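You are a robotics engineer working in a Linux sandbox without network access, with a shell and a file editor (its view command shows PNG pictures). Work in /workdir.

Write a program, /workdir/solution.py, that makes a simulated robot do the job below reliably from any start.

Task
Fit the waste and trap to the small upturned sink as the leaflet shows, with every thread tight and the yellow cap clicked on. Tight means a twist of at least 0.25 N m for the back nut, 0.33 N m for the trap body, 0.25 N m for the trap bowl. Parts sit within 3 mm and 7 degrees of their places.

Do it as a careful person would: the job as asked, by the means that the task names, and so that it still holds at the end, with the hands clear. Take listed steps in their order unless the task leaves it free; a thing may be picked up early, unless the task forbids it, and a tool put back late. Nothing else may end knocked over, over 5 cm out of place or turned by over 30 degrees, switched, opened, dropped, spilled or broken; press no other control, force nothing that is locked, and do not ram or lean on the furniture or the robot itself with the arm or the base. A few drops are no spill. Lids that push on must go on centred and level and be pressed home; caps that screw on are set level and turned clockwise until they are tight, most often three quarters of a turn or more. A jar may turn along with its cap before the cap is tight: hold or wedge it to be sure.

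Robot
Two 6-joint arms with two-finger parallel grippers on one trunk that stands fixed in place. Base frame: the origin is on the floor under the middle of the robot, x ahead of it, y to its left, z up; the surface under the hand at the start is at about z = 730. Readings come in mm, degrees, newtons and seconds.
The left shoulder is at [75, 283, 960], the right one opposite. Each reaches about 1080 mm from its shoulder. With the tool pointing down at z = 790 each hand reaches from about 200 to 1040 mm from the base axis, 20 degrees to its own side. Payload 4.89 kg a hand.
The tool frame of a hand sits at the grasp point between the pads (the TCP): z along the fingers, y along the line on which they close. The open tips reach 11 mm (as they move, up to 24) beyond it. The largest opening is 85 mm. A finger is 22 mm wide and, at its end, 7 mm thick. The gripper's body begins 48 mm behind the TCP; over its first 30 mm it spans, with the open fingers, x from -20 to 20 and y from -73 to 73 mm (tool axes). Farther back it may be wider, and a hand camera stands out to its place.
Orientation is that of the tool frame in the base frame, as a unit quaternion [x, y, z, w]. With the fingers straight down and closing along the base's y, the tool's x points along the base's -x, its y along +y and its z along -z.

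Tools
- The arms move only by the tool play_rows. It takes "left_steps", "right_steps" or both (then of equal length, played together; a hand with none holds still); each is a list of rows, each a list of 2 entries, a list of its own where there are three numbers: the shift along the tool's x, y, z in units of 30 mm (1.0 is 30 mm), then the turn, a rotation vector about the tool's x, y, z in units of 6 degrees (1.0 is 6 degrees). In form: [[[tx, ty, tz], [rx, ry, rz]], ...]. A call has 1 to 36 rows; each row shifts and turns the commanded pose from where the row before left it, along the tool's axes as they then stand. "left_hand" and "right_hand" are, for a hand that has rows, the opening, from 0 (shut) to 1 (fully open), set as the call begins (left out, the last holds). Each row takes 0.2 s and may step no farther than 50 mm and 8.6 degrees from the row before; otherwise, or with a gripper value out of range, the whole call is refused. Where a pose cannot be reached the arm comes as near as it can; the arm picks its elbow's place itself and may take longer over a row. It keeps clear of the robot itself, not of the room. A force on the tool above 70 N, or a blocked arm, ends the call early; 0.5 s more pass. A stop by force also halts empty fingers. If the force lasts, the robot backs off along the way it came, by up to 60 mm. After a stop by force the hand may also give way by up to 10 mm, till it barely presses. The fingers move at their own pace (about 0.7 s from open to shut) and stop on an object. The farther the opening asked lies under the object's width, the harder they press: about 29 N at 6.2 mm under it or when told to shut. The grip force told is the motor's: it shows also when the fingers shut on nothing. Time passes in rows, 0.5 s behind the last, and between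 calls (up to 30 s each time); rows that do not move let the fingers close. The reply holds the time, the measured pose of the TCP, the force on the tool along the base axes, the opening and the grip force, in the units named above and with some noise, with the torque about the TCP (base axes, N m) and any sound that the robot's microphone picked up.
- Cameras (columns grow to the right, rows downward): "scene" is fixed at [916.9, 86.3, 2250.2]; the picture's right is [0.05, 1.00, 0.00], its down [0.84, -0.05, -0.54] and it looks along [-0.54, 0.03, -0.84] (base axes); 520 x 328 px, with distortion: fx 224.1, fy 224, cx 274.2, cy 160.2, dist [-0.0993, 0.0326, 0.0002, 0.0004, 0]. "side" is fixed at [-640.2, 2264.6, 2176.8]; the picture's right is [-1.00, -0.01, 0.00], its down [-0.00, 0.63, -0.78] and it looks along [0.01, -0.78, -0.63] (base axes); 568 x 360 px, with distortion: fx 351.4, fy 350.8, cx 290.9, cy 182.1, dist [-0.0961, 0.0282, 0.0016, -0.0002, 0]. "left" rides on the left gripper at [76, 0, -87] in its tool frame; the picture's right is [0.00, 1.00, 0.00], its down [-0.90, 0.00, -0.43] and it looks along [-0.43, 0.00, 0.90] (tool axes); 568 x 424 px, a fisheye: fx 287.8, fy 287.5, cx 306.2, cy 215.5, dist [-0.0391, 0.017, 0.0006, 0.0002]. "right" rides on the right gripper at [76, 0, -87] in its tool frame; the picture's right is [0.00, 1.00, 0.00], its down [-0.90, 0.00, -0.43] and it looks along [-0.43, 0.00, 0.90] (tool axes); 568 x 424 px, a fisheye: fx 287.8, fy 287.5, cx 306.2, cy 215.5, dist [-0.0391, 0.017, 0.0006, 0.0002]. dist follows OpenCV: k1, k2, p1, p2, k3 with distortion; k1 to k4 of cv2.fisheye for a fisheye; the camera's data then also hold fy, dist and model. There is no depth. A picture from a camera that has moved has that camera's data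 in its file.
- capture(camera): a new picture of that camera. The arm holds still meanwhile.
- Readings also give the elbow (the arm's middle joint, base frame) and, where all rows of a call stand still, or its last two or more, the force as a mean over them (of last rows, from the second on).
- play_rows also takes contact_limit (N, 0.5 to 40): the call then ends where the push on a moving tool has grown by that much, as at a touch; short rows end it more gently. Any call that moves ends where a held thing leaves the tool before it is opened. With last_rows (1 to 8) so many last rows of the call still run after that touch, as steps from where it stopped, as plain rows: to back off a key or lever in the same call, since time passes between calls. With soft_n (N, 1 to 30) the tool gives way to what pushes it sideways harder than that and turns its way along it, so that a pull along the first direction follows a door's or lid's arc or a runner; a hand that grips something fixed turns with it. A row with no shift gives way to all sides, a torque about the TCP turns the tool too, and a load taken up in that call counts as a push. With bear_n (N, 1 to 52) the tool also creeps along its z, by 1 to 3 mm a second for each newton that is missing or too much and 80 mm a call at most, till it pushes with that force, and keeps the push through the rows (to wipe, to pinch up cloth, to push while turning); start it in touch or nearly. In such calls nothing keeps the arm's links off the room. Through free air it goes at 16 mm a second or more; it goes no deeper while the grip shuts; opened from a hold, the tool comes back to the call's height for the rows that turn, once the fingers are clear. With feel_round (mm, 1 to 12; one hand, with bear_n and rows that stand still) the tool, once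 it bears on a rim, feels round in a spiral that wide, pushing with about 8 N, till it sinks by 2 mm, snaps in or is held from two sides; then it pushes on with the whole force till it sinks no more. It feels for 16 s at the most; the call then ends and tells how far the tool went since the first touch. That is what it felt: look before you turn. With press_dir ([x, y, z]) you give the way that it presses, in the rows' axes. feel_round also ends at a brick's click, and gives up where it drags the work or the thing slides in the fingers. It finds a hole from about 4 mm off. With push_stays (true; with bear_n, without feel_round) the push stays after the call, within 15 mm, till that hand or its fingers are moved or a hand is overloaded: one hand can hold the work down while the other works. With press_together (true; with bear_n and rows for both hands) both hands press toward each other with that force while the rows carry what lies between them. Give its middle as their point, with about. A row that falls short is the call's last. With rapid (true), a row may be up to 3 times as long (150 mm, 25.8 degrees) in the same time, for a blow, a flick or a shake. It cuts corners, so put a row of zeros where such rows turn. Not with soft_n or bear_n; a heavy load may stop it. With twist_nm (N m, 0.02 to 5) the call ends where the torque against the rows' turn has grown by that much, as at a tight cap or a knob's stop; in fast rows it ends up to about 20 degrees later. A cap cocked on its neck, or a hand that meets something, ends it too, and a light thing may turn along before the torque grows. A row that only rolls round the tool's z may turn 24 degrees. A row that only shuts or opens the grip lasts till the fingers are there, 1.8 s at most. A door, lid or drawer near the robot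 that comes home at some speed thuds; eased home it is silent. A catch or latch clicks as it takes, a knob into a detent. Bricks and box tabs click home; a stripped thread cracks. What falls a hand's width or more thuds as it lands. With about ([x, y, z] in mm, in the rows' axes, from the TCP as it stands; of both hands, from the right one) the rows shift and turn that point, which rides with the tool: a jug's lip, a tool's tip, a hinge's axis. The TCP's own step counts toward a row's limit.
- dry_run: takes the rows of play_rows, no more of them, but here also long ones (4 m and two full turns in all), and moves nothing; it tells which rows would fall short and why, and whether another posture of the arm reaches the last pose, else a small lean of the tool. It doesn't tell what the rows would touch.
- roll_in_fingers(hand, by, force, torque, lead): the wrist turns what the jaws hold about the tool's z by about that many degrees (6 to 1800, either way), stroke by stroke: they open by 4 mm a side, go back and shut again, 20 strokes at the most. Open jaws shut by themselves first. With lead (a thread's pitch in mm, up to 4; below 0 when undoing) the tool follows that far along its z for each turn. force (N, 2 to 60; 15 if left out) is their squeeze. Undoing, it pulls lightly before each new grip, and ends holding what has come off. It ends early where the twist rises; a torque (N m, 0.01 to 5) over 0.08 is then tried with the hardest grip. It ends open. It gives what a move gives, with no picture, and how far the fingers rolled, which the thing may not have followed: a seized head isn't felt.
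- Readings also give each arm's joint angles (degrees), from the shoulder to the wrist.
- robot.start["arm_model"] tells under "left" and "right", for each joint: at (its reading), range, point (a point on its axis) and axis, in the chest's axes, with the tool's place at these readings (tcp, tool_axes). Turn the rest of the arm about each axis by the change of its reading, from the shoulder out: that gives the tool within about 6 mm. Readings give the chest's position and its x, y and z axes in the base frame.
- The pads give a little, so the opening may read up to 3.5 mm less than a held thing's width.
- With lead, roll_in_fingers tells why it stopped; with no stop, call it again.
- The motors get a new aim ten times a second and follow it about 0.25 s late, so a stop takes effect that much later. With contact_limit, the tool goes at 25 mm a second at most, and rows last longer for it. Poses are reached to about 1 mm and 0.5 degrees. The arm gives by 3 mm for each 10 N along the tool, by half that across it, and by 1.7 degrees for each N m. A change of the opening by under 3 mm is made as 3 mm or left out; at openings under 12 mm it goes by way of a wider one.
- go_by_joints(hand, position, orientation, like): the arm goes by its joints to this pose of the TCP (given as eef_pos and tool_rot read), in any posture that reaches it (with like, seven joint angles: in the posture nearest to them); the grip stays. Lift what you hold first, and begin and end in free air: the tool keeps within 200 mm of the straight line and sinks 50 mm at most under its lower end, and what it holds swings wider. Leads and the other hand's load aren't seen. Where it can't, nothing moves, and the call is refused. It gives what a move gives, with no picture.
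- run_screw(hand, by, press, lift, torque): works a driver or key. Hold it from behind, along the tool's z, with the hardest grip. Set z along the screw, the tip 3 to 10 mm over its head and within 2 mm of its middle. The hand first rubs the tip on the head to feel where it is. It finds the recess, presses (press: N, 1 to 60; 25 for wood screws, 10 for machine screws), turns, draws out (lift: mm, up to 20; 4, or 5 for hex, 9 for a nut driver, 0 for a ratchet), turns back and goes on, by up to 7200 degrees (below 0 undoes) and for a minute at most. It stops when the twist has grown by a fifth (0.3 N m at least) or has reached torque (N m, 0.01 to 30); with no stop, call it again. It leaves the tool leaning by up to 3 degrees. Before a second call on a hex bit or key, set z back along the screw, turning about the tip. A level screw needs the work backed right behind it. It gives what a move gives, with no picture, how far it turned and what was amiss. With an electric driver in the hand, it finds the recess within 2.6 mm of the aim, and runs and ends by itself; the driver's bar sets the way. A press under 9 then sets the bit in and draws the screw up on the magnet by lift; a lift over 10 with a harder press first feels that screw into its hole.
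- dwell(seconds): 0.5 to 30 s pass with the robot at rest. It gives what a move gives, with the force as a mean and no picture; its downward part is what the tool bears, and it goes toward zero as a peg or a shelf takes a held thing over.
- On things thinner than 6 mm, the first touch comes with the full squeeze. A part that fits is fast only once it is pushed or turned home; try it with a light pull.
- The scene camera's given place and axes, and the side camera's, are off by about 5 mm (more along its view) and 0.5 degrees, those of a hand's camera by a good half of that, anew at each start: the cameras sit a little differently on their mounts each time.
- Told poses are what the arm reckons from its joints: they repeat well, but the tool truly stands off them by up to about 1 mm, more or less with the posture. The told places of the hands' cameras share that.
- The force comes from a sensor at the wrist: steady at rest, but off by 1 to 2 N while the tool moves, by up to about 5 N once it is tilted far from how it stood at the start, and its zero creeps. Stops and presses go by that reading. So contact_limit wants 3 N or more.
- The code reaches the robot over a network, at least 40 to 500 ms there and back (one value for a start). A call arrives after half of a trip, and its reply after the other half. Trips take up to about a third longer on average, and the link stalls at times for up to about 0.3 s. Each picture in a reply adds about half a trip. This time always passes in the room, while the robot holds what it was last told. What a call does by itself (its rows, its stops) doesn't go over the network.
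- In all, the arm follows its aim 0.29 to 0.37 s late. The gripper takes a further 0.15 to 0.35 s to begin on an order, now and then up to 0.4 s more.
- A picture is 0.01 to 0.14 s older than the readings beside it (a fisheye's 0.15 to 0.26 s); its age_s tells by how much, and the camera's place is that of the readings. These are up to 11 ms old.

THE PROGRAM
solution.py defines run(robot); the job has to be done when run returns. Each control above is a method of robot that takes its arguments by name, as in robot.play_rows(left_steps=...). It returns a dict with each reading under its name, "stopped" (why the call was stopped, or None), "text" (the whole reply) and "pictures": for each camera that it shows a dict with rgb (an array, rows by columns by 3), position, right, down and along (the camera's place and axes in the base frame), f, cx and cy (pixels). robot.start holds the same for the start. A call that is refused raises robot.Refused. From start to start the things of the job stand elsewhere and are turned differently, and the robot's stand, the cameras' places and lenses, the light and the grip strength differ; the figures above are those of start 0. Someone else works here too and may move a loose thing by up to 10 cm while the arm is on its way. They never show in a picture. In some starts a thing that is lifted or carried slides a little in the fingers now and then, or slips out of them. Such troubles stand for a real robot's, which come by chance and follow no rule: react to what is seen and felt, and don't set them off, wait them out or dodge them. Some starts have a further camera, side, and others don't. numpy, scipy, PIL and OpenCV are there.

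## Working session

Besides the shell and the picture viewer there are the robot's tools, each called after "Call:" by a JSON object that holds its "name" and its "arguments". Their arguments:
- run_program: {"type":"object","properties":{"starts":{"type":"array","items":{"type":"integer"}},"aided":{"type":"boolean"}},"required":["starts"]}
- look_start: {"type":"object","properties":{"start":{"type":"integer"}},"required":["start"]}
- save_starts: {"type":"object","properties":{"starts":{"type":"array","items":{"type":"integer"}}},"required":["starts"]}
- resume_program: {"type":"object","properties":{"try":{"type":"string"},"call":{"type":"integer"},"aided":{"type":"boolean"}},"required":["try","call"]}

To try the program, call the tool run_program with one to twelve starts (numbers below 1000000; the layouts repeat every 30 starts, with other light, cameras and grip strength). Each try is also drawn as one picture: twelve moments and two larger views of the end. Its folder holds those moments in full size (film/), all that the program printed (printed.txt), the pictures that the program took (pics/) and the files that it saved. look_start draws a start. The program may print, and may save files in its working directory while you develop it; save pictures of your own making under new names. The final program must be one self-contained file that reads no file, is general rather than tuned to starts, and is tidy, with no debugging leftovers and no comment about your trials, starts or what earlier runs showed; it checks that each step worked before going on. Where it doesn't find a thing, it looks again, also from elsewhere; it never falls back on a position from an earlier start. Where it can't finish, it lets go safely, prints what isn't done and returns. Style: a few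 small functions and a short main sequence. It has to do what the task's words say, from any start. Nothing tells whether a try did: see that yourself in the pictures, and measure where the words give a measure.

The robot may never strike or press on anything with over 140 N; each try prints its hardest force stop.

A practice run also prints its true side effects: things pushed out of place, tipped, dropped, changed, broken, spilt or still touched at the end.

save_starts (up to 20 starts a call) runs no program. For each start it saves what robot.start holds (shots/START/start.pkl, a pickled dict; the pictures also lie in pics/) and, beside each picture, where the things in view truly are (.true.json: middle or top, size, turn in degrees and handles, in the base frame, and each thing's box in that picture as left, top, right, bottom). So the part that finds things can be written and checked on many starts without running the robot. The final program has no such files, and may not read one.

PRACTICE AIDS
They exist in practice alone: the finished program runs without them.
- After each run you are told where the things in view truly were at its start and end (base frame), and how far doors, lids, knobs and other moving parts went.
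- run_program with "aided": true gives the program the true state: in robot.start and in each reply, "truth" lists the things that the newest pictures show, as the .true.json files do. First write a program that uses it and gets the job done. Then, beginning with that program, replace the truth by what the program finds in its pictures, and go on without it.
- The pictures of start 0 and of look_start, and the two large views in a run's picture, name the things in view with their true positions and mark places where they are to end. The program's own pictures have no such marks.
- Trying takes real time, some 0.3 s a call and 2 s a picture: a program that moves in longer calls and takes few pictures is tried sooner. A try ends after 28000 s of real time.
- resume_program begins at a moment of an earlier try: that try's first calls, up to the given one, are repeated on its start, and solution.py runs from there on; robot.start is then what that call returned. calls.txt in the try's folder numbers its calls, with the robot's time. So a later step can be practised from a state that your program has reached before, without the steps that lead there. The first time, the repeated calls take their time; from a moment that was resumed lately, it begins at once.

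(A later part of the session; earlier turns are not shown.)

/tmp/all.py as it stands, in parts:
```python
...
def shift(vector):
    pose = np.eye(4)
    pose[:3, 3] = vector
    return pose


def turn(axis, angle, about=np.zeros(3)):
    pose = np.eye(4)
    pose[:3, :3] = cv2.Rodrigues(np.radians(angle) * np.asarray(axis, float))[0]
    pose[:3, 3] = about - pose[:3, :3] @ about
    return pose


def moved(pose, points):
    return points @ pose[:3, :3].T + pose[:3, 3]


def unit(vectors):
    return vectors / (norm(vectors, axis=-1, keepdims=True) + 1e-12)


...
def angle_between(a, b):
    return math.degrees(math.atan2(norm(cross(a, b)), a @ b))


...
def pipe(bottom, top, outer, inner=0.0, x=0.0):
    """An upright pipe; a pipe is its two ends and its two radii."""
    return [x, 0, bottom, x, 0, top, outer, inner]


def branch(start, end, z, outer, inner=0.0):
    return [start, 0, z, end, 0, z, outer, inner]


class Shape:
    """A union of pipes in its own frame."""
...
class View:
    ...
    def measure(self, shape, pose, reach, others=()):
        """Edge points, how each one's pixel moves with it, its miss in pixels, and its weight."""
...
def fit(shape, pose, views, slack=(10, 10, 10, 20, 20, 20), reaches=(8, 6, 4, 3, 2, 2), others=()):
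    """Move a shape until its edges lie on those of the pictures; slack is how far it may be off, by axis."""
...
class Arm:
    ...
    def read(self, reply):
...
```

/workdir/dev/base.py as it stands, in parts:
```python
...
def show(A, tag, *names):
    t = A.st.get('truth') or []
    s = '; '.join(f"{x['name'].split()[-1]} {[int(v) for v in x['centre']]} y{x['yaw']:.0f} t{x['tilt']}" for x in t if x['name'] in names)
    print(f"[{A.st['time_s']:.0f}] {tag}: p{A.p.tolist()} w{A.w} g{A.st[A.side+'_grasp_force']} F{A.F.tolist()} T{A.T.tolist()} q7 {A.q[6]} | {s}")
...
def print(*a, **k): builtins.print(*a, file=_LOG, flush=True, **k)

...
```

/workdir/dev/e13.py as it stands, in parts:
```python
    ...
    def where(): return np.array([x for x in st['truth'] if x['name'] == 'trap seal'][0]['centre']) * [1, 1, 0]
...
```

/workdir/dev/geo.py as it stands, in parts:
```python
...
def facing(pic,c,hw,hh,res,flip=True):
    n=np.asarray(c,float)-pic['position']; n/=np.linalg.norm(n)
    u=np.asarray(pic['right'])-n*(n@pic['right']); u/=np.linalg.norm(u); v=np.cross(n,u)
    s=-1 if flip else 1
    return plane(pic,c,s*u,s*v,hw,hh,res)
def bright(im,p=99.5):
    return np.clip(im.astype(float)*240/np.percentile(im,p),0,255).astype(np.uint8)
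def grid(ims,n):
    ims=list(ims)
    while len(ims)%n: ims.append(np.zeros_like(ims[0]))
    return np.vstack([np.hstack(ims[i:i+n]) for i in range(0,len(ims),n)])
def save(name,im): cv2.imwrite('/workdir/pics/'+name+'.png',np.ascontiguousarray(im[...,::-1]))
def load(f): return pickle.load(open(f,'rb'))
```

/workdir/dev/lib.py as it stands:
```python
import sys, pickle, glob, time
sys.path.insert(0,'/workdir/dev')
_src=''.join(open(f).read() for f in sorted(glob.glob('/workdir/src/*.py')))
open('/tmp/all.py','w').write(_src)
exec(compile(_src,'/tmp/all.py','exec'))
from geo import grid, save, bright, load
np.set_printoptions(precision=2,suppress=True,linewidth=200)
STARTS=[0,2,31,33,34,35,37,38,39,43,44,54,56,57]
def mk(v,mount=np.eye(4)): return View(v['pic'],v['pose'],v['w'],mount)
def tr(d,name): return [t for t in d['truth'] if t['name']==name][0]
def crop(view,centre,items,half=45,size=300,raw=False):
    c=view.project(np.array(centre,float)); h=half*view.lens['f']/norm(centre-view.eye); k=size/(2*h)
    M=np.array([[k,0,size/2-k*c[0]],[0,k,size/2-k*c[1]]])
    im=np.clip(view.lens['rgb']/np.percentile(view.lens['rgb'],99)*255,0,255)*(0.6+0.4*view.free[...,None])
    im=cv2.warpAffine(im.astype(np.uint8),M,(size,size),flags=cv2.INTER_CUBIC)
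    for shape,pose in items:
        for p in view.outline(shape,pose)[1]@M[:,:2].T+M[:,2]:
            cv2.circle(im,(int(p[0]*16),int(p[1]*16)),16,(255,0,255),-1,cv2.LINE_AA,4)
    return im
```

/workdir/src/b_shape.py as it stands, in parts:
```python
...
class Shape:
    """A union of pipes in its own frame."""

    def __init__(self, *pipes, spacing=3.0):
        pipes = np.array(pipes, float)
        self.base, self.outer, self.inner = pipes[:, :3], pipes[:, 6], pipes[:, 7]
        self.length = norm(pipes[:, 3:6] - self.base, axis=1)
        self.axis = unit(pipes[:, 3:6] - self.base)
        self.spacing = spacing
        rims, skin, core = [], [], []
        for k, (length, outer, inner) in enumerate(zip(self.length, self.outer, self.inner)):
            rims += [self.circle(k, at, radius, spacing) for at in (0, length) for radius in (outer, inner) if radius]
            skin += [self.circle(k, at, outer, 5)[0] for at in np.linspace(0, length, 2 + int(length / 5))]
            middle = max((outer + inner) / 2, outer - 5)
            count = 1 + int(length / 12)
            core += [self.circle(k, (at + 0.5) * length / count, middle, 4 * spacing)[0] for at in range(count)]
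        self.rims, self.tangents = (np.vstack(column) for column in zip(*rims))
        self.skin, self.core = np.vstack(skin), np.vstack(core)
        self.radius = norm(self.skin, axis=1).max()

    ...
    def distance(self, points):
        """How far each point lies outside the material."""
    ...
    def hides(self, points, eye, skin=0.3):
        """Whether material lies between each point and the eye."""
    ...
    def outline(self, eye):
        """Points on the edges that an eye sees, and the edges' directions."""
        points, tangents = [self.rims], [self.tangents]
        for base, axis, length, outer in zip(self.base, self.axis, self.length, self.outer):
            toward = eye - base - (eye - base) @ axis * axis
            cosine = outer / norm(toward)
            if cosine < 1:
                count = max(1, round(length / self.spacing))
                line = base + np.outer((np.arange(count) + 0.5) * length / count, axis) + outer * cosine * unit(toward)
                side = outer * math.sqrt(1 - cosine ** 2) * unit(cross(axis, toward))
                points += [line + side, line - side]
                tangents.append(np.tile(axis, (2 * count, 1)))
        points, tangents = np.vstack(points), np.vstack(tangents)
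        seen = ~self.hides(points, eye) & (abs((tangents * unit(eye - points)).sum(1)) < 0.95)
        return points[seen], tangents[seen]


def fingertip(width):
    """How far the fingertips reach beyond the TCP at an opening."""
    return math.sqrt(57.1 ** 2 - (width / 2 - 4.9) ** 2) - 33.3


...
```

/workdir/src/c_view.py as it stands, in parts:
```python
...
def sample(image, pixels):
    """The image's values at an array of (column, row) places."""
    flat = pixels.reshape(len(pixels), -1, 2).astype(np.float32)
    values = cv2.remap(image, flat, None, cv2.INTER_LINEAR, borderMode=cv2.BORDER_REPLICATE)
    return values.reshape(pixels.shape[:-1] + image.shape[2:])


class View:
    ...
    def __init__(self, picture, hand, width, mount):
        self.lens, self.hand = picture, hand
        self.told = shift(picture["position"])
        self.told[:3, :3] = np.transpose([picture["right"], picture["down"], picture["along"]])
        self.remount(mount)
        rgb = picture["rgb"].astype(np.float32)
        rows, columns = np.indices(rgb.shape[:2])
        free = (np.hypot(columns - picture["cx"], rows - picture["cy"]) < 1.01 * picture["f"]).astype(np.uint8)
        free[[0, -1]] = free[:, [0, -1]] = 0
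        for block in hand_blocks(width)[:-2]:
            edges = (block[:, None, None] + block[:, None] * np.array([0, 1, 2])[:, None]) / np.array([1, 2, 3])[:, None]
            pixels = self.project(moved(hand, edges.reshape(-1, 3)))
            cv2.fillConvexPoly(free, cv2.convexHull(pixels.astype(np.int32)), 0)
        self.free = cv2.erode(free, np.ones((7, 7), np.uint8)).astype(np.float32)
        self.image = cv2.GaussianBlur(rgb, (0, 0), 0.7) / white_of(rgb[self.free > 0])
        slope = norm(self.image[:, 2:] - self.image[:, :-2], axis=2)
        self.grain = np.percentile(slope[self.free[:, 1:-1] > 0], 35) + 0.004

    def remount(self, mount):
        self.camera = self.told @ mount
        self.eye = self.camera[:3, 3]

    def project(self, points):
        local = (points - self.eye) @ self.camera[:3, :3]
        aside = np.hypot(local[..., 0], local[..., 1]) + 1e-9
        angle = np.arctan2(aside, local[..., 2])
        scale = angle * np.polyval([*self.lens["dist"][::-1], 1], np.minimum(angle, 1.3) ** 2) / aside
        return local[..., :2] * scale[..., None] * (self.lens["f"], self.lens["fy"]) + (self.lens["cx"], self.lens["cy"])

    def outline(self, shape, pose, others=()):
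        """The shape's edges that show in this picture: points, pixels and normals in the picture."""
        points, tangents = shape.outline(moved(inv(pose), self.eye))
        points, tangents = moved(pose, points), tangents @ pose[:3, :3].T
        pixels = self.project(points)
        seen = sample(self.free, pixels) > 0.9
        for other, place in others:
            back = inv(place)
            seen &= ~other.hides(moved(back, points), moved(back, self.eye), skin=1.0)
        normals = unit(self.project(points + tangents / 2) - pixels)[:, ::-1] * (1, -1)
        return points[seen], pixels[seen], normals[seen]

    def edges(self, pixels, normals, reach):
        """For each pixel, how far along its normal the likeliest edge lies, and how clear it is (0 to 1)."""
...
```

View /workdir/pics/sheet.png

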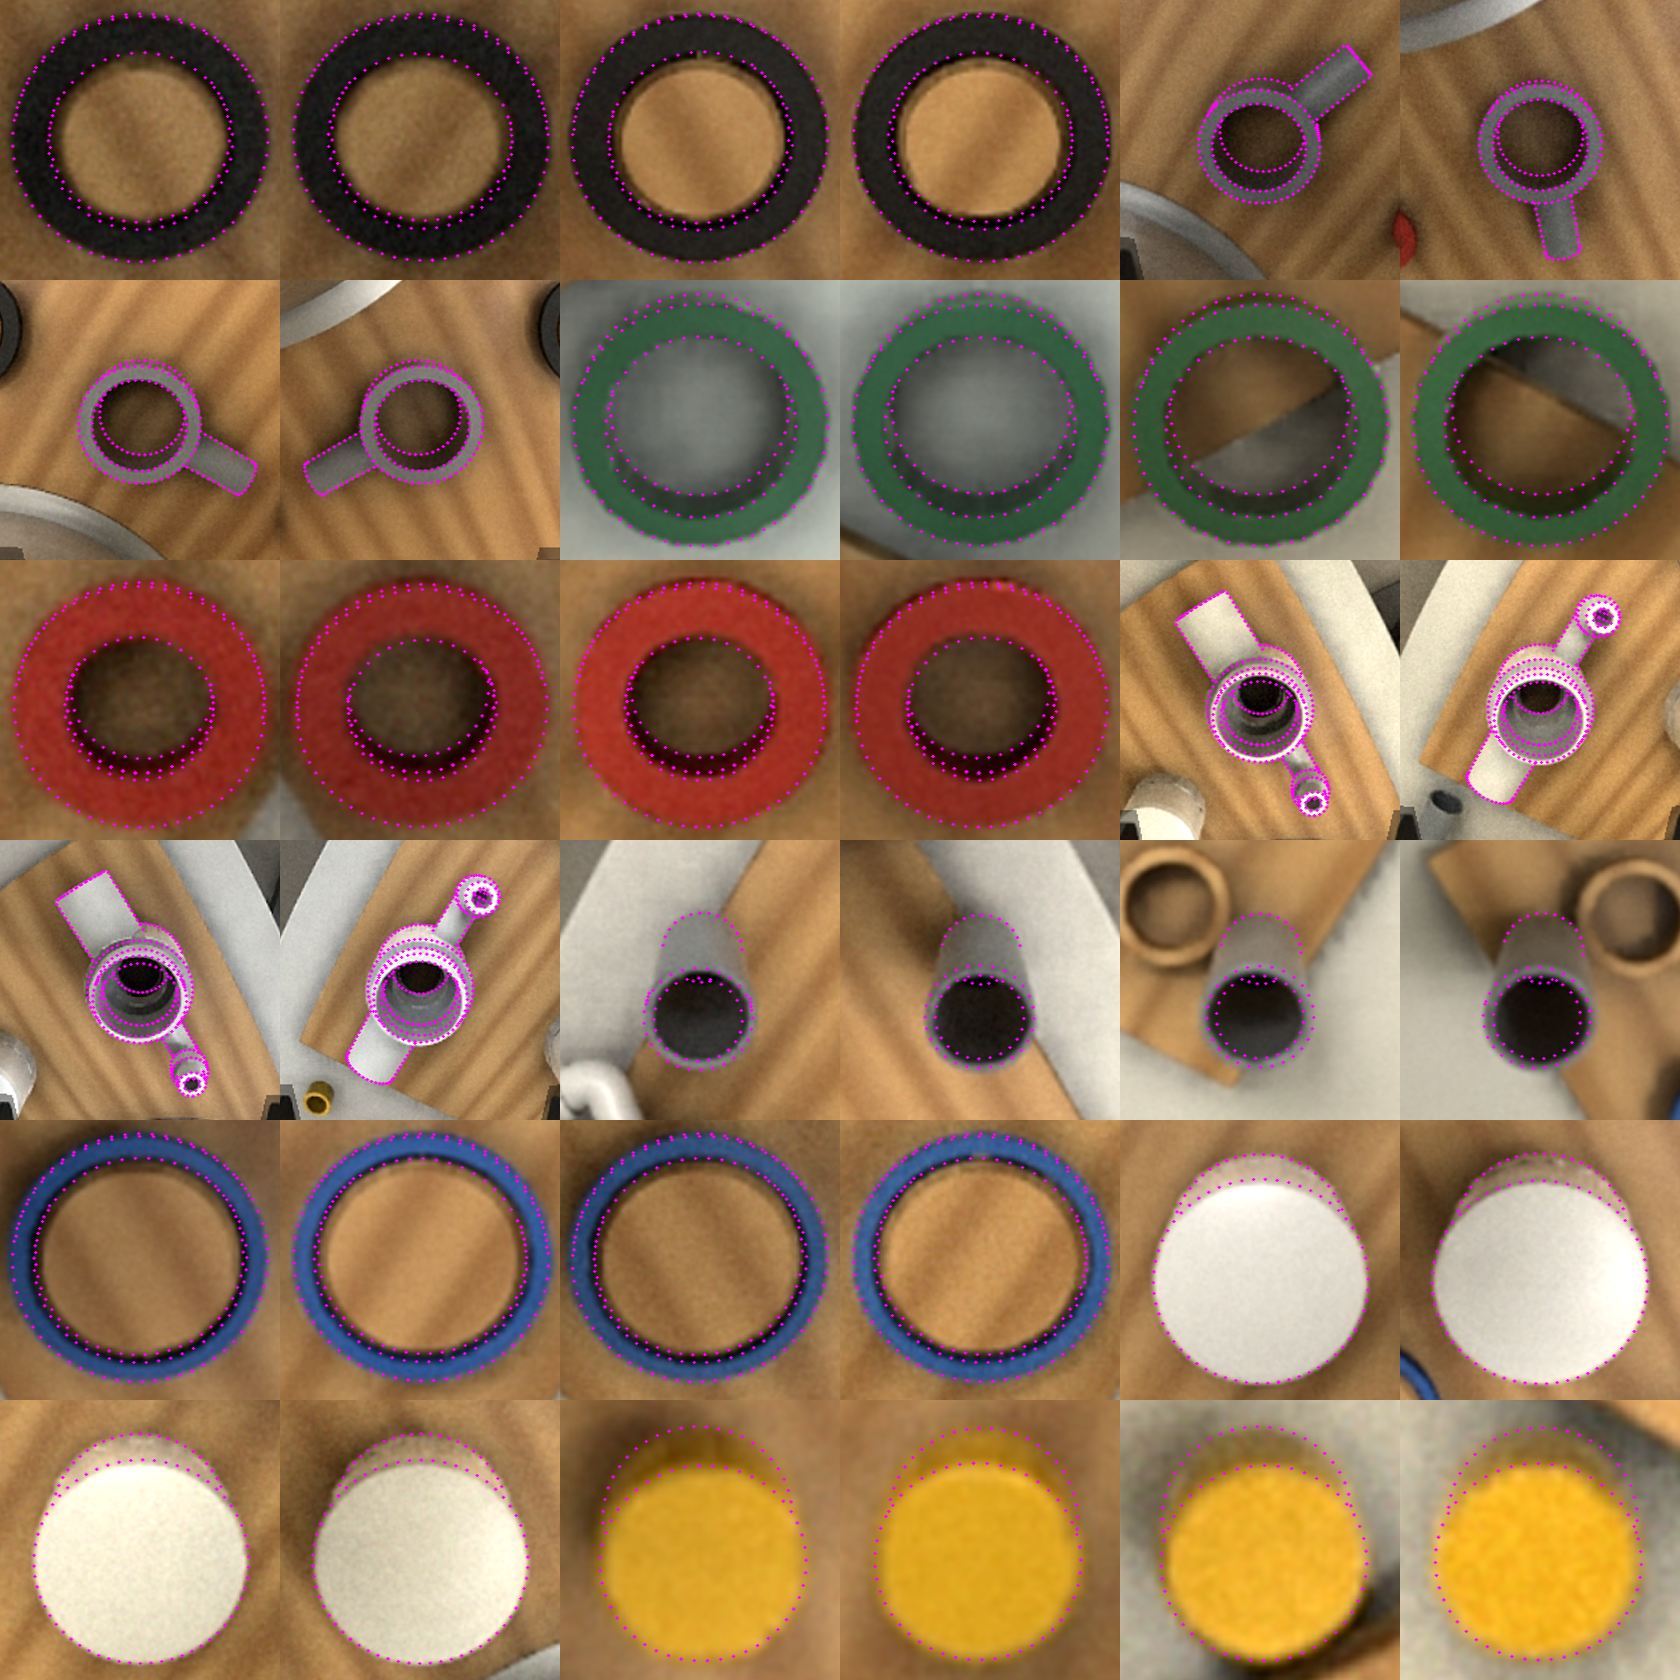

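```bash
cd /workdir/dev && cat > t_dims.py <<'E'
from lib import *
cal=load('/workdir/data/cal.pkl')
M={'rubber washer':(lambda a:Shape(pipe(-2.5,2.5,a[0],a[1])),[28.5,20.5],751.5),
'overflow collar':(lambda a:Shape(pipe(-11,11,a[0],a[1]),branch(22,a[2],a[3],a[4],a[5])),[26.5,20.5,57.5,0,8.75,6],None),
'back nut':(lambda a:Shape(pipe(-7,7,a[0],a[1])),[27.5,20.5],None),
'tail seal':(lambda a:Shape(pipe(a[2],a[4],a[0],a[1]),pipe(-5.5,a[2],a[3],a[1]),spacing=2),[19,11.25,2,14.5,5.5],745.5),
'dip tube':(lambda a:Shape(pipe(-35,35,a[0],a[1])),[13.5,11],None),
'trap seal':(lambda a:Shape(pipe(-2.5,2.5,a[0],a[1])),[28.5,23.7],751.5),
'trap bowl':(lambda a:Shape(pipe(-24,a[0],a[1]),pipe(a[0],a[3],a[2])),[-12,28,27,24],None),
'blanking cap':(lambda a:Shape(pipe(-9,a[1],a[0]),spacing=1.5),[11,9],None)}
OFF={'overflow collar':15.5,'trap body':-2.7}
for name,(f,a,z) in M.items():
    C=[]
    for n in STARTS:
        d=load(f'/workdir/data/{n}.pkl'); t=tr(d,name)
        if t['tilt']>3: continue
        side=[v for v in d['views'] if v['tag']==name][0]['side']
        V=[mk(v,cal[n,side][0]) for v in d['views'] if v['side']==side and v['tag'] in (name,'survey')]
        p0=shift(t['centre'])@turn(Z,t['yaw'])@shift(-X*OFF.get(name,0))
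        if z: p0[2,3]=z
        C.append((fit(f(a),p0,V,(3,3,.01,.01,.01,3),(4,3,2)),V))
    def sc(a):
        sh=f(a); return np.mean([np.mean(np.concatenate([v.measure(sh,p,2)[3] for v in V])) for p,V in C])
    a=np.array(a,float); s=s0=sc(a)
    for st in(.8,.4,.4,.2):
        for i in range(len(a)):
            for sg in(-1,1):
                b=a.copy(); b[i]+=sg*st; sb=sc(b)
                if sb>s: a,s=b,sb; break
    sh=f(a); E=[]
    for p,V in C:
        q=fit(sh,p,V); E.append(np.r_[(q-p)[:3,3],angle_between(q[:3,2],Z)])
    print(name,a,round(s0,3),round(s,3),'free',np.mean(E,0),np.std(E,0))
E
time python3 t_dims.py
```

```text
rubber washer [28.9 18.7] 0.46 0.635 free [-0.2  -0.01 -0.31  1.24] [0.12 0.13 0.37 0.39]
overflow collar [26.9  20.7  57.9   0.6   8.95  7.8 ] 0.612 0.658 free [-0.03  0.01  0.22  0.28] [0.09 0.08 0.47 0.12]
back nut [27.9 20.7] 0.608 0.672 free [-0.02 -0.06  0.51  0.77] [0.07 0.09 0.46 0.26]
tail seal [19.8  11.65  3.8  13.5   5.5 ] 0.504 0.674 free [-0.02  0.    0.18  2.02] [0.24 0.13 0.59 0.66]
dip tube [13.7 11.8] 0.441 0.471 free [-0.12  0.15  0.7   0.38] [0.4  0.31 0.85 0.18]
trap seal [29.1 21.9] 0.447 0.521 free [-0.23  0.19  0.82  2.89] [0.45 0.36 0.74 0.58]
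trap bowl [-13.8  28.4  27.2  23.4] 0.5 0.53 free [ 0.13 -0.01 -0.48  0.53] [0.13 0.12 0.59 0.17]
blanking cap [10.6  9. ] 0.543 0.595 free [ 0.   -0.1   0.37  2.15] [0.13 0.08 0.48 0.55]
real	0m21.132s
user	0m20.851s
sys	0m0.419s
```

```bash
cd /workdir/dev && python3 - <<'E'
from lib import *
import geo
ims=[]
for f in ['trap bowl_50_0','trap bowl_50_60','blanking cap_50_0','tail seal_50_-20','tail seal_55_-70','back nut_50_-20','overflow collar_55_-70','trap seal_50_0']:
    d=load(f'/workdir/runs/005_start9/{f}.pkl'); name=f.split('_')[0]
    t=[t for t in d['truth'] if t['name']==name][0]
    h=max(t['size'])*0.7
    ims.append(bright(geo.facing(d['pic'],t['centre'],h,h,h/175)[:350,:350]))
save('sheet',grid(ims,4))
E
```

```text
(no output)
```

View /workdir/pics/sheet.png

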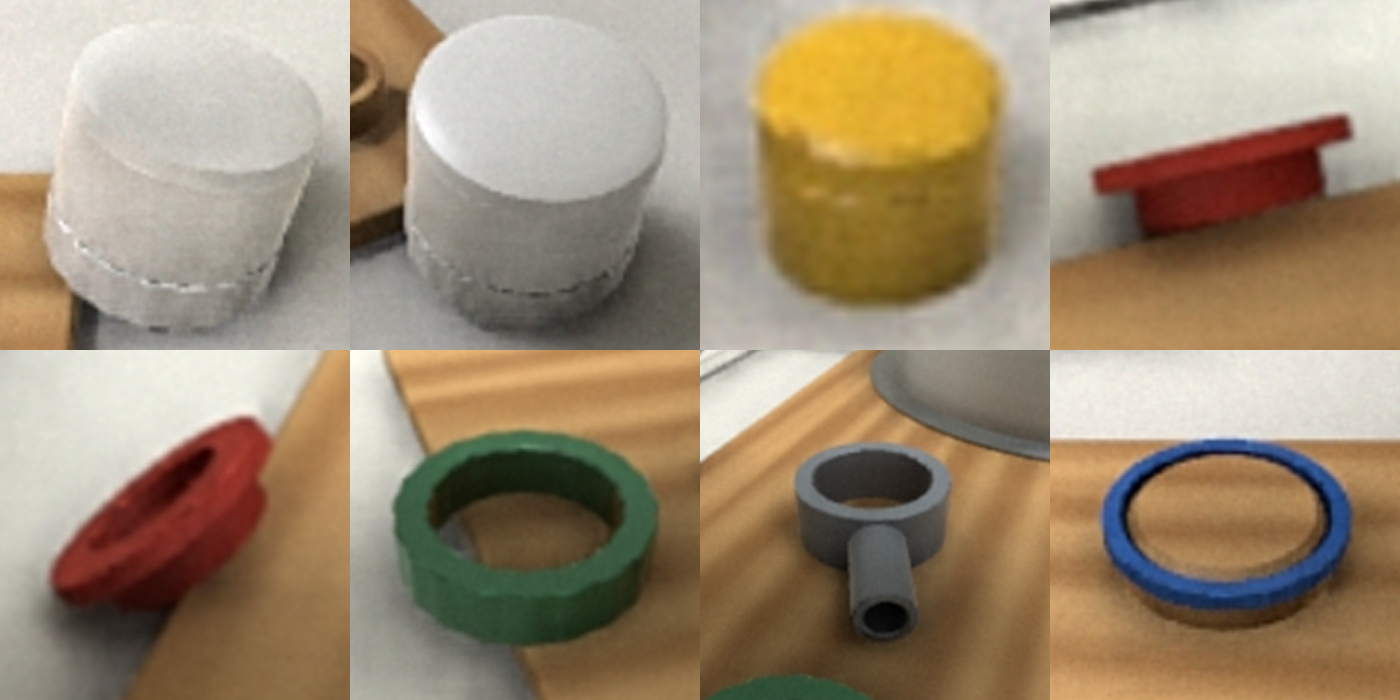

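```bash
cd /workdir && python3 - <<'E'
p='/workdir/src/b_shape.py'
s=open(p).read()
s=s.replace('''    """A union of pipes in its own frame."""

    def __init__(self, *pipes, spacing=3.0):
        pipes = np.array(pipes, float)
''','''    """A union of pipes in its own frame. Those of the filling take up room but show no edges."""

    def __init__(self, *pipes, filling=(), spacing=3.0):
        self.drawn = len(pipes)
        pipes = np.array([*pipes, *filling], float)
''')
s=s.replace('''        for k, (length, outer, inner) in enumerate(zip(self.length, self.outer, self.inner)):
''','''        for k, length, outer, inner in zip(range(self.drawn), self.length, self.outer, self.inner):
''')
s=s.replace('''zip(self.base, self.axis, self.length, self.outer):''','''zip(self.base[:self.drawn], self.axis, self.length, self.outer):''')
s=s.replace('''def fingertip(''','''@dataclass(eq=False)
class Part:
    """A thing to be found. Its origin is the middle of its axis; a branch that matters points along x."""
    name: str
    shape: Shape
    colour: tuple  # logarithms: brightness, red over green, blue over green
    rests: tuple = (0,)  # the tilts in which it can lie
    reversible: bool = False
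    pose: np.ndarray = None

    @property
    def round(self):
        return not self.shape.base[:, 0].any()


def kit():
    """The parts in the leaflet's order."""
    washer = Shape(pipe(-2.5, 2.5, 28.8, 20.2))
    return [
        Part("lower washer", washer, (-1.65, 0, 0), reversible=True),
        Part("overflow collar", Shape(pipe(-11, 11, 26.8, 20.6), branch(22, 57.8, 0, 8.9, 6)),
             (-0.75, -0.02, 0.03), (0, 90), reversible=True),
        Part("upper washer", washer, (-1.65, 0, 0), reversible=True),
        Part("back nut", Shape(pipe(-7, 7, 27.8, 20.6)), (-1.1, -0.45, -0.3), (0, 90), reversible=True),
        Part("tail seal", Shape(pipe(3, 5.5, 19.6, 11.5), pipe(-5.5, 3.5, 14.3, 11.5), spacing=2),
             (-1.1, 1.05, -0.2), (0, 35, 180)),
        Part("trap body", Shape(pipe(-33, 19.5, 27.25, 20), pipe(19, 33, 22.75, 19), branch(21, 62.8, 1, 16, 13),
                                branch(-22, -57, -4, 7.75), pipe(-4, 31, 7.75, 4.5, x=-57),
                                pipe(10, 19.5, 10.5, x=-57)), (0.05, 0, 0), (0, 90, 180)),
        Part("dip tube", Shape(pipe(-35, 35, 13.6, 11.8)), (-0.7, 0, 0), (0, 90), reversible=True),
        Part("trap seal", Shape(pipe(-2.5, 2.5, 28.9, 23.5)), (-0.75, -0.48, 0.55), reversible=True),
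        Part("trap bowl", Shape(pipe(-24, 23.5, 27.6, 23), filling=[pipe(20, 24, 24.5)]), (0.1, 0, 0), (0, 90, 180)),
        Part("yellow cap", Shape(pipe(-9, 8.8, 10.7, 8), filling=[pipe(6, 9.3, 9)], spacing=1.5),
             (-0.7, 0.27, -1.3), (0, 90, 180))]


def fingertip(''')
open(p,'w').write(s)

p='/workdir/src/c_view.py'
s=open(p).read()
s=s.replace('''        self.grain = np.percentile(slope[self.free[:, 1:-1] > 0], 35) + 0.004
''','''        self.grain = np.percentile(slope[self.free[:, 1:-1] > 0], 35) + 0.004
        logs = np.log(cv2.GaussianBlur(self.image, (0, 0), 0.8) + 0.03)
        self.colours = np.dstack([logs.mean(2), logs[..., 0] - logs[..., 1], logs[..., 2] - logs[..., 1]])
        self.strokes = self.stroke_map()

    def stroke_map(self):
        """Thin edges as cosine and sine of twice their normal's angle, then the free pixels and the edges' strength."""
        across, down = (cv2.Sobel(self.image, -1, k, 1 - k) / 4 for k in (1, 0))
        doubled = np.dstack([(across ** 2 - down ** 2).sum(2), 2 * (across * down).sum(2)])
        doubled = cv2.GaussianBlur(doubled, (0, 0), 0.8)
        slope = np.sqrt(norm(doubled, axis=2))
        rise = np.maximum(slope - cv2.GaussianBlur(slope, (0, 0), 2.5), 0)
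        strength = (rise / (rise + 0.5 * self.grain) * self.free)[..., None]
        return cv2.GaussianBlur(np.dstack([unit(doubled) * strength, self.free, strength]).astype(np.float32), (0, 0), 1.3)
''')
s=s.replace('''        seen = sample(self.free, pixels) > 0.9
        for other, place in others:
            back = inv(place)
            seen &= ~other.hides(moved(back, points), moved(back, self.eye), skin=1.0)
''','''        seen = self.shows(points, pixels, others)
''')
s=s.replace('''    def outline(self, shape, pose, others=()):''','''    def shows(self, points, pixels, others):
        seen = sample(self.free, pixels) > 0.9
        for other in others:
            back = inv(other.pose)
            seen &= ~other.shape.hides(moved(back, points), moved(back, self.eye), skin=1.0)
        return seen

    def likeness(self, part, pixels):
        """How much the pixels look like the part's colour, from 0 to 1."""
        tint = norm(part.colour[1:])
        off = abs(sample(self.colours, pixels) - part.colour)
        off[..., 0] = np.maximum(off[..., 0] - (0.6 if tint > 0.2 else 0.3), 0)
        return np.exp(-0.5 * ((off / (0.2, 0.15 + 0.12 * tint, 0.17 + 0.12 * tint)) ** 2).sum(-1))

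    def outline(self, shape, pose, others=()):''')
s=s.replace('''    """The image's values at an array of (column, row) places."""
''','''    """The image's values at an array of (column, row) places."""
    if not pixels.size:
        return np.zeros(pixels.shape[:-1] + image.shape[2:])
''')
s+='''

# ---------------------------------------------------------------- finding

def grade(part, pose, views, others=()):
    """How well a pose explains the pictures, from 0 to 1, by edges and by colour."""
    weights = np.concatenate([view.measure(part.shape, pose, 3, others)[3] for view in views])
    core, likes = moved(pose, part.shape.core), []
    for view in views:
        pixels = view.project(core)
        likes += list(view.likeness(part, pixels)[view.shows(core, pixels, others)])
    return weights.sum() / (len(weights) + 20) * math.sqrt(sum(likes) / (len(likes) + 3))


def resting_turns(part):
    """Poses over the origin in which the part rests on the plane z = 0."""
    for tilt in part.rests:
        spins = (0,) if part.round or tilt % 180 == 0 else (-90, 90)
        full = 180 if part.reversible and part.round else 360
        yaws = (0,) if part.round and tilt % 180 == 0 else range(0, full, 15 if part.shape.radius > 30 else 30)
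        for yaw, spin in product(yaws, spins):
            pose = turn(Z, yaw) @ turn(Y, tilt) @ turn(Z, spin)
            yield shift(-Z * moved(pose, part.shape.skin)[:, 2].min()) @ pose


def lattice(low, high, step):
    xs, ys = np.meshgrid(*(np.arange(a, b + step / 2, step) for a, b in zip(low[:2], high[:2])), indexing="ij")
    return np.dstack([xs, ys, 0 * xs])


def likely_spots(part, views, places, step, others, count):
    """The places of a lattice round which most edges of the part's colour show."""
    points = (places + Z * min(part.shape.length[0] / 2, 25)).reshape(-1, 3)
    total, seen = 0, 0.3
    for view in views:
        pixels = view.project(points)
        shown = view.shows(points, pixels, others)
        total, seen = total + shown * view.likeness(part, pixels) * (0.05 + sample(view.strokes, pixels)[:, 3]), seen + shown
    heat = cv2.GaussianBlur((total / seen).reshape(places.shape[:2]), (0, 0), min(part.shape.radius, 35) * 0.6 / step)
    spots, floor = [], 0.15 * heat.max()
    while len(spots) < count and heat.max() > floor:
        spots.append(places[np.unravel_index(heat.argmax(), heat.shape)])
        heat[norm((places - spots[-1])[..., :2], axis=2) < 30] = 0
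    return spots


def rough_poses(part, views, spot, level, others):
    """For each way of resting, the best place near a spot, with its score."""
    offsets = lattice([-24] * 2, [24] * 2, 3.0).reshape(-1, 3)
    offsets[:, 2] = level(spot + offsets) - spot[2]
    for rest in resting_turns(part):
        pose, votes = shift(spot) @ rest, np.zeros((len(offsets), 2))
        for view in views:
            points, _, normals = (values[::2] for values in view.outline(part.shape, pose, others))
            strokes = sample(view.strokes, view.project(points + offsets[:, None]))
            agreement = strokes[..., 0] * (normals ** 2 @ (1, -1)) + strokes[..., 1] * 2 * normals.prod(1)
            votes += np.c_[agreement.sum(1), strokes[..., 2].sum(1)]
        scores = votes[:, 0] / (votes[:, 1] + 20)
        yield scores.max(), shift(offsets[scores.argmax()]) @ pose


def search(part, views, spots, level, others):
    """The best pose of the part near any of the spots, and its grade."""
    found = []
    for spot in spots:
        rough = sorted(rough_poses(part, views, spot, level, others), key=lambda entry: -entry[0])
        kinds = {round(pose[2, 2], 1): pose for _, pose in rough[::-1]}
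        for pose in [*kinds.values(), *(pose for _, pose in rough[1:4])]:
            pose = fit(part.shape, pose, views, others=others)
            found.append((grade(part, pose, views, others), pose))
    found.sort(key=lambda entry: -entry[0])
    for _, pose in found[:3]:
        for yaw in range(0, 360, 60):
            leaning = turn(turn(Z, yaw)[:3, 0], 18, pose[:3, 3]) @ pose
            leaning = fit(part.shape, leaning, views, others=others)
            found.append((grade(part, leaning, views, others), leaning))
    found = [entry for entry in found if plausible(part, entry[1], level, others)]
    return max(found, key=lambda entry: entry[0], default=(0, None))


def plausible(part, pose, level, others):
    """Whether the part would neither float nor sink into something."""
    skin = moved(pose, part.shape.skin)
    gap = (skin[:, 2] - level(skin)).min()
    nearest = min(other.shape.distance(moved(inv(other.pose), np.r_[skin, moved(pose, part.shape.core)])).min() for other in others)
    return gap > -10 and min(gap, nearest + 8) < 14 and nearest > -3.2
'''
open(p,'w').write(s)
E
cat > dev/t_search.py <<'E'
from lib import *
cal=load('/workdir/data/cal.pkl')
NAME={'lower washer':'rubber washer','yellow cap':'blanking cap'}
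OFF={'overflow collar':15.5,'trap body':-2.7}
SINK=Shape(pipe(-65.5,0,19.4,15.5),filling=[pipe(-142,-140,125),pipe(-142,-110,112),pipe(-110,-80,105),pipe(-80,-70,98),pipe(-70,-65.5,88,15.5)],spacing=2)
def one(n):
    d=load(f'/workdir/data/{n}.pkl'); out=[]; ims={}; P={}
    S=cal[n,'left'][1][:3,3]; sink=Part('sink',SINK,(0,0,0),pose=shift(S))
    def level(p):
        r=p-S; return np.where((abs(r[...,0])<150)&(abs(r[...,1])<320),740.,730.)
    parts=kit(); others=[sink]
    for side,idx in (('left',[0,1,3,4]),('right',[5,6,7,8,9])):
        s=1 if side=='left' else -1
        V=[mk(v,cal[n,side][0]) for v in d['views'] if v['side']==side and v['tag']=='survey']
        places=lattice(S+[-200,min(0,s*460),0],S+[210,max(0,s*460),0],3.); places[...,2]=level(places)
        for i in idx:
            p=parts[i]; name=NAME.get(p.name,p.name); t0=time.time()
            spots=likely_spots(p,V,places,3.,others,5)
            g,pose=search(p,V,spots,level,others); t1=time.time()-t0
            T=[t for t in d['truth'] if t['name']==name]
            def err(pose):
                if pose is None: return 'NONE'
                c=moved(pose,X*OFF.get(name,0)); t=min(T,key=lambda t:norm(c-t['centre']))
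                tilt=angle_between(pose[:3,2],Z)
                dt=min(abs(tilt-t['tilt']),abs(180-tilt-t['tilt']) if p.reversible else 999)
                return f"{norm(c-t['centre']):5.1f} dt {dt:3.0f}"+(' BAD' if norm(c-t['centre'])>4 or dt>8 else '    ')
            k=np.argmin([norm((sp-T[0]['centre'])[:2]) for sp in spots])
            C=[mk(v,cal[n,side][0]) for v in d['views'] if v['tag']==name]
            sp=np.array(T[0]['centre'],float)+[5,-4,0]; sp[2]=level(sp); t0=time.time()
            g2,pose2=search(p,C,[sp],level,others)
            out.append(f"{n:2} {p.name:16} tilt {T[0]['tilt']:3} spot {k}/{len(spots)} {norm((spots[k]-T[0]['centre'])[:2]):3.0f} survey {g:.2f} {err(pose)} {t1:4.1f}s  close {g2:.2f} {err(pose2)} {time.time()-t0:.1f}s")
            P[p.name]=pose,pose2
            if pose is not None: p.pose=pose; others.append(p)
    return out,P
if __name__=='__main__':
    from multiprocessing import Pool
    cv2.setNumThreads(1)
    st=eval(sys.argv[1]) if len(sys.argv)>1 else STARTS
    R=Pool(2).map(one,st,1)
    open('/tmp/search.txt','w').write('\n'.join(sorted(sum((r[0] for r in R),[]),key=lambda l:l[3:19]))+'\n')
    pickle.dump({n:r[1] for n,r in zip(st,R)},open('/workdir/data/found.pkl','wb'))
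E
cd dev; export OMP_NUM_THREADS=1 OPENBLAS_NUM_THREADS=1; time python3 t_search.py "[0,37]"; cat /tmp/search.txt
```

```text
 0 back nut         tilt  12 spot 0/5   3 survey 0.71   3.4 dt   2      1.3s  close 0.61   0.5 dt   1     0.4s
37 back nut         tilt   0 spot 1/5  15 survey 0.77   2.0 dt   2      1.3s  close 0.66   1.1 dt   1     0.4s
 0 dip tube         tilt   0 spot 2/5  22 survey 0.45   6.8 dt   1 BAD  1.4s  close 0.41   0.9 dt   0     0.4s
37 dip tube         tilt  90 spot 0/5  12 survey 0.48   3.7 dt   1      1.6s  close 0.51   1.8 dt   1     0.5s
 0 lower washer     tilt   0 spot 1/5  14 survey 0.61   3.3 dt   6      0.6s  close 0.55   0.6 dt   1     0.1s
37 lower washer     tilt   0 spot 2/5  14 survey 0.60   1.2 dt   7      0.5s  close 0.56   0.9 dt   1     0.1s
 0 overflow collar  tilt   0 spot 0/5   1 survey 0.67   1.9 dt   1      3.2s  close 0.59   0.7 dt   1     0.8s
37 overflow collar  tilt   0 spot 2/5   4 survey 0.71   2.2 dt   1      2.8s  close 0.60   1.4 dt   0     0.7s
 0 tail seal        tilt   0 spot 0/5   7 survey 0.67   1.4 dt   5      2.3s  close 0.67   1.3 dt   2     0.6s
37 tail seal        tilt   0 spot 0/5   2 survey 0.65   2.0 dt   4      2.2s  close 0.77   1.6 dt   2     0.6s
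 0 trap body        tilt  90 spot 4/5  21 survey 0.48   2.0 dt   0      8.1s  close 0.63   1.5 dt   1     1.6s
37 trap body        tilt  90 spot 4/5  24 survey 0.52   2.1 dt   1      8.2s  close 0.57   1.7 dt   0     1.6s
 0 trap bowl        tilt   0 spot 2/5 192 survey 0.49 212.1 dt  83 BAD  2.5s  close 0.71   2.1 dt   1     0.7s
37 trap bowl        tilt   0 spot 1/5 207 survey 0.40 236.2 dt  81 BAD  2.5s  close 0.66   1.1 dt   1     0.7s
 0 trap seal        tilt   0 spot 0/5  17 survey 0.41   2.2 dt   5      0.9s  close 0.57   1.1 dt   4     0.2s
37 trap seal        tilt   0 spot 0/5  17 survey 0.31   1.7 dt   1      0.9s  close 0.55   1.0 dt   4     0.2s
 0 yellow cap       tilt   0 spot 0/1   3 survey 0.59   6.2 dt   8 BAD  0.9s  close 0.64   1.1 dt   2     0.6s
37 yellow cap       tilt 180 spot 0/1   3 survey 0.28   1.8 dt  89 BAD  0.9s  close 0.41   1.4 dt   1     0.6s
real	0m28.036s
user	0m54.694s
sys	0m0.229s
```

```bash
cd /workdir && python3 - <<'E'
p='/workdir/src/c_view.py'
s=open(p).read()
a=s.index('def likely_spots'); b=s.index('def rough_poses')
s=s[:a]+'''def likely_spots(part, views, places, others, count):
    """The places of a lattice round which most curved edges of the part's colour show."""
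    points = (places + Z * min(part.shape.length[0] / 2, 25)).reshape(-1, 3)
    size = 2 * round(min(part.shape.radius + 4, 42) / STEP) + 1
    disc = cv2.getStructuringElement(cv2.MORPH_ELLIPSE, (size, size)).astype(float)
    total, seen = 0, 0.3 * disc.sum()
    for view in views:
        pixels = view.project(points)
        shown, like = view.shows(points, pixels, others), view.likeness(part, pixels)
        layers = np.c_[sample(view.strokes, pixels) * like[:, None], like, shown] * shown[:, None]
        sums = cv2.filter2D(layers.reshape(*places.shape[:2], -1), -1, disc, borderType=cv2.BORDER_CONSTANT)
        total = total + sums[..., 3] - norm(sums[..., :2], axis=2) + 0.03 * sums[..., 4]
        seen = seen + sums[..., 5]
    heat = cv2.GaussianBlur(total / seen, (0, 0), size / 6)
    spots, floor = [], 0.2 * heat.max()
    while len(spots) < count and heat.max() > floor:
        spots.append(places[np.unravel_index(heat.argmax(), heat.shape)])
        heat[norm((places - spots[-1])[..., :2], axis=2) < 36] = 0
    return spots


'''+s[b:]
s=s.replace('def lattice(low, high, step):','def lattice(low, high, step=STEP):').replace('lattice([-24] * 2, [24] * 2, 3.0)','lattice([-27] * 2, [27] * 2)')
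s=s.replace('''# ---------------------------------------------------------------- finding
''','''# ---------------------------------------------------------------- finding

STEP = 3.0

''')
open(p,'w').write(s)
E
cd dev; sed -i 's/likely_spots(p,V,places,3.,others,5)/likely_spots(p,V,places,others,6)/' t_search.py; export OMP_NUM_THREADS=1 OPENBLAS_NUM_THREADS=1; time python3 t_search.py; cat > show.py <<'E'
import re,collections
L=[l.rstrip() for l in open('/tmp/search.txt') if l.strip()]
G=collections.defaultdict(list)
for l in L:
    G[l[3:19]].append(l)
for k,ls in G.items():
    ok=[l for l in ls if 'BAD' not in l and 'NONE' not in l]
    f=lambda pat:[float(re.search(pat,l).group(1)) for l in ls]
    print(k,'survey g %.2f-%.2f'%(min(f(r'survey (\S+)')),max(f(r'survey (\S+)'))),'close g %.2f-%.2f'%(min(f(r'close (\S+)')),max(f(r'close (\S+)'))),'rank',''.join(str(int(x)) for x in f(r'spot (\d)')),'off',max(f(r'/\d+ +(\d+)')))
    for l in ls:
        if l not in ok: print('    ',l)
E
python3 show.py
```

```text
back nut         survey g 0.52-0.81 close g 0.61-0.72 rank 00000000000000 off 6.0
dip tube         survey g 0.19-0.60 close g 0.14-0.63 rank 10141111510413 off 130.0
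      0 dip tube         tilt   0 spot 1/6  15 survey 0.45   6.8 dt   1 BAD  1.6s  close 0.41   0.9 dt   0     0.4s
      2 dip tube         tilt  90 spot 0/6  27 survey 0.25 144.6 dt  88 BAD  1.7s  close 0.14  31.0 dt   4 BAD 0.4s
     33 dip tube         tilt  72 spot 4/6  19 survey 0.60  12.2 dt   5 BAD  1.5s  close 0.38  11.6 dt   2 BAD 0.4s
     39 dip tube         tilt  90 spot 5/6  20 survey 0.54   5.2 dt   3 BAD  1.5s  close 0.63   0.8 dt   1     0.4s
     54 dip tube         tilt   0 spot 4/6 130 survey 0.19 165.9 dt   4 BAD  1.4s  close 0.35   2.1 dt   0     0.4s
     56 dip tube         tilt  74 spot 1/6  43 survey 0.29  17.8 dt  71 BAD  1.6s  close 0.37  11.8 dt   1 BAD 0.5s
lower washer     survey g 0.59-0.62 close g 0.54-0.60 rank 00011110000110 off 5.0
     43 lower washer     tilt   0 spot 0/6   2 survey 0.59   0.9 dt   8 BAD  0.6s  close 0.57   1.3 dt   0     0.1s
overflow collar  survey g 0.67-0.75 close g 0.59-0.67 rank 20100000010100 off 17.0
tail seal        survey g 0.44-0.78 close g 0.59-0.78 rank 00000000000000 off 8.0
trap body        survey g 0.26-0.62 close g 0.35-0.63 rank 01020003102010 off 185.0
      2 trap body        tilt   0 spot 1/6 185 survey 0.26 178.0 dt 103 BAD 10.1s  close 0.47   0.8 dt   2     1.8s
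     31 trap body        tilt  90 spot 0/6  16 survey 0.51   4.4 dt   2 BAD 10.4s  close 0.59   2.1 dt   1     1.7s
     38 trap body        tilt  77 spot 3/6  17 survey 0.34   6.0 dt  15 BAD 10.8s  close 0.39   2.5 dt   3     1.7s
     43 trap body        tilt  72 spot 0/6  19 survey 0.50   2.8 dt   4     10.4s  close 0.35   6.6 dt   9 BAD 1.6s
     44 trap body        tilt   0 spot 2/6 182 survey 0.30 307.4 dt 177 BAD 10.9s  close 0.47   1.2 dt   1     1.6s
     54 trap body        tilt 102 spot 0/6  12 survey 0.54   1.7 dt   4     10.4s  close 0.41   5.3 dt   0 BAD 1.6s
trap bowl        survey g 0.24-0.74 close g 0.47-0.71 rank 41305000030404 off 248.0
      0 trap bowl        tilt   0 spot 4/6 174 survey 0.39 144.3 dt  78 BAD  2.8s  close 0.71   2.1 dt   1     0.6s
      2 trap bowl        tilt   0 spot 1/6 205 survey 0.24 168.0 dt  89 BAD  2.9s  close 0.67   2.0 dt   1     0.6s
     31 trap bowl        tilt   0 spot 3/6 151 survey 0.25 154.8 dt  88 BAD  2.8s  close 0.71   1.3 dt   1     0.6s
     34 trap bowl        tilt  20 spot 5/6 219 survey 0.41 369.6 dt  65 BAD  2.9s  close 0.47  14.1 dt  72 BAD 0.6s
     37 trap bowl        tilt   0 spot 0/6 215 survey 0.40 240.5 dt  89 BAD  2.9s  close 0.66   1.1 dt   1     0.6s
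     43 trap bowl        tilt   0 spot 3/6 248 survey 0.31 225.0 dt  96 BAD  3.0s  close 0.67   2.4 dt   1     0.6s
     44 trap bowl        tilt   0 spot 0/6 183 survey 0.31 169.9 dt  90 BAD  2.6s  close 0.67   2.5 dt   1     0.6s
     54 trap bowl        tilt   0 spot 4/6 134 survey 0.30 161.1 dt  91 BAD  2.6s  close 0.69   2.2 dt   1     0.6s
     57 trap bowl        tilt   0 spot 4/6 162 survey 0.27 234.9 dt  89 BAD  2.8s  close 0.67   1.7 dt   1     0.6s
trap seal        survey g 0.31-0.47 close g 0.50-0.60 rank 00000000000000 off 7.0
     31 trap seal        tilt   0 spot 0/6   4 survey 0.38   4.9 dt   4 BAD  1.0s  close 0.54   0.4 dt   6     0.2s
     56 trap seal        tilt   0 spot 0/6   4 survey 0.34   1.5 dt   2      1.0s  close 0.50   1.5 dt   9 BAD 0.2s
yellow cap       survey g 0.28-0.59 close g 0.41-0.70 rank 00000000000000 off 7.0
      0 yellow cap       tilt   0 spot 0/1   1 survey 0.59   6.2 dt   8 BAD  0.9s  close 0.64   1.1 dt   2     0.5s
     33 yellow cap       tilt   0 spot 0/1   0 survey 0.48   4.8 dt   2 BAD  0.9s  close 0.64   1.1 dt   2     0.5s
     34 yellow cap       tilt   0 spot 0/1   2 survey 0.44   4.7 dt   3 BAD  0.9s  close 0.55   1.5 dt   1     0.6s
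     37 yellow cap       tilt 180 spot 0/1   3 survey 0.28   1.8 dt  89 BAD  0.9s  close 0.41   1.4 dt   1     0.5s
     39 yellow cap       tilt   0 spot 0/1   3 survey 0.44   2.2 dt  94 BAD  0.9s  close 0.58   0.9 dt   2     0.6s
     43 yellow cap       tilt  90 spot 0/2   6 survey 0.52   7.3 dt   3 BAD  1.1s  close 0.63   2.1 dt   2     0.5s
     44 yellow cap       tilt 180 spot 0/1   3 survey 0.30   3.5 dt 100 BAD  0.9s  close 0.51   1.0 dt   1     0.5s
real	3m33.961s
user	7m4.325s
sys	0m0.503s
```

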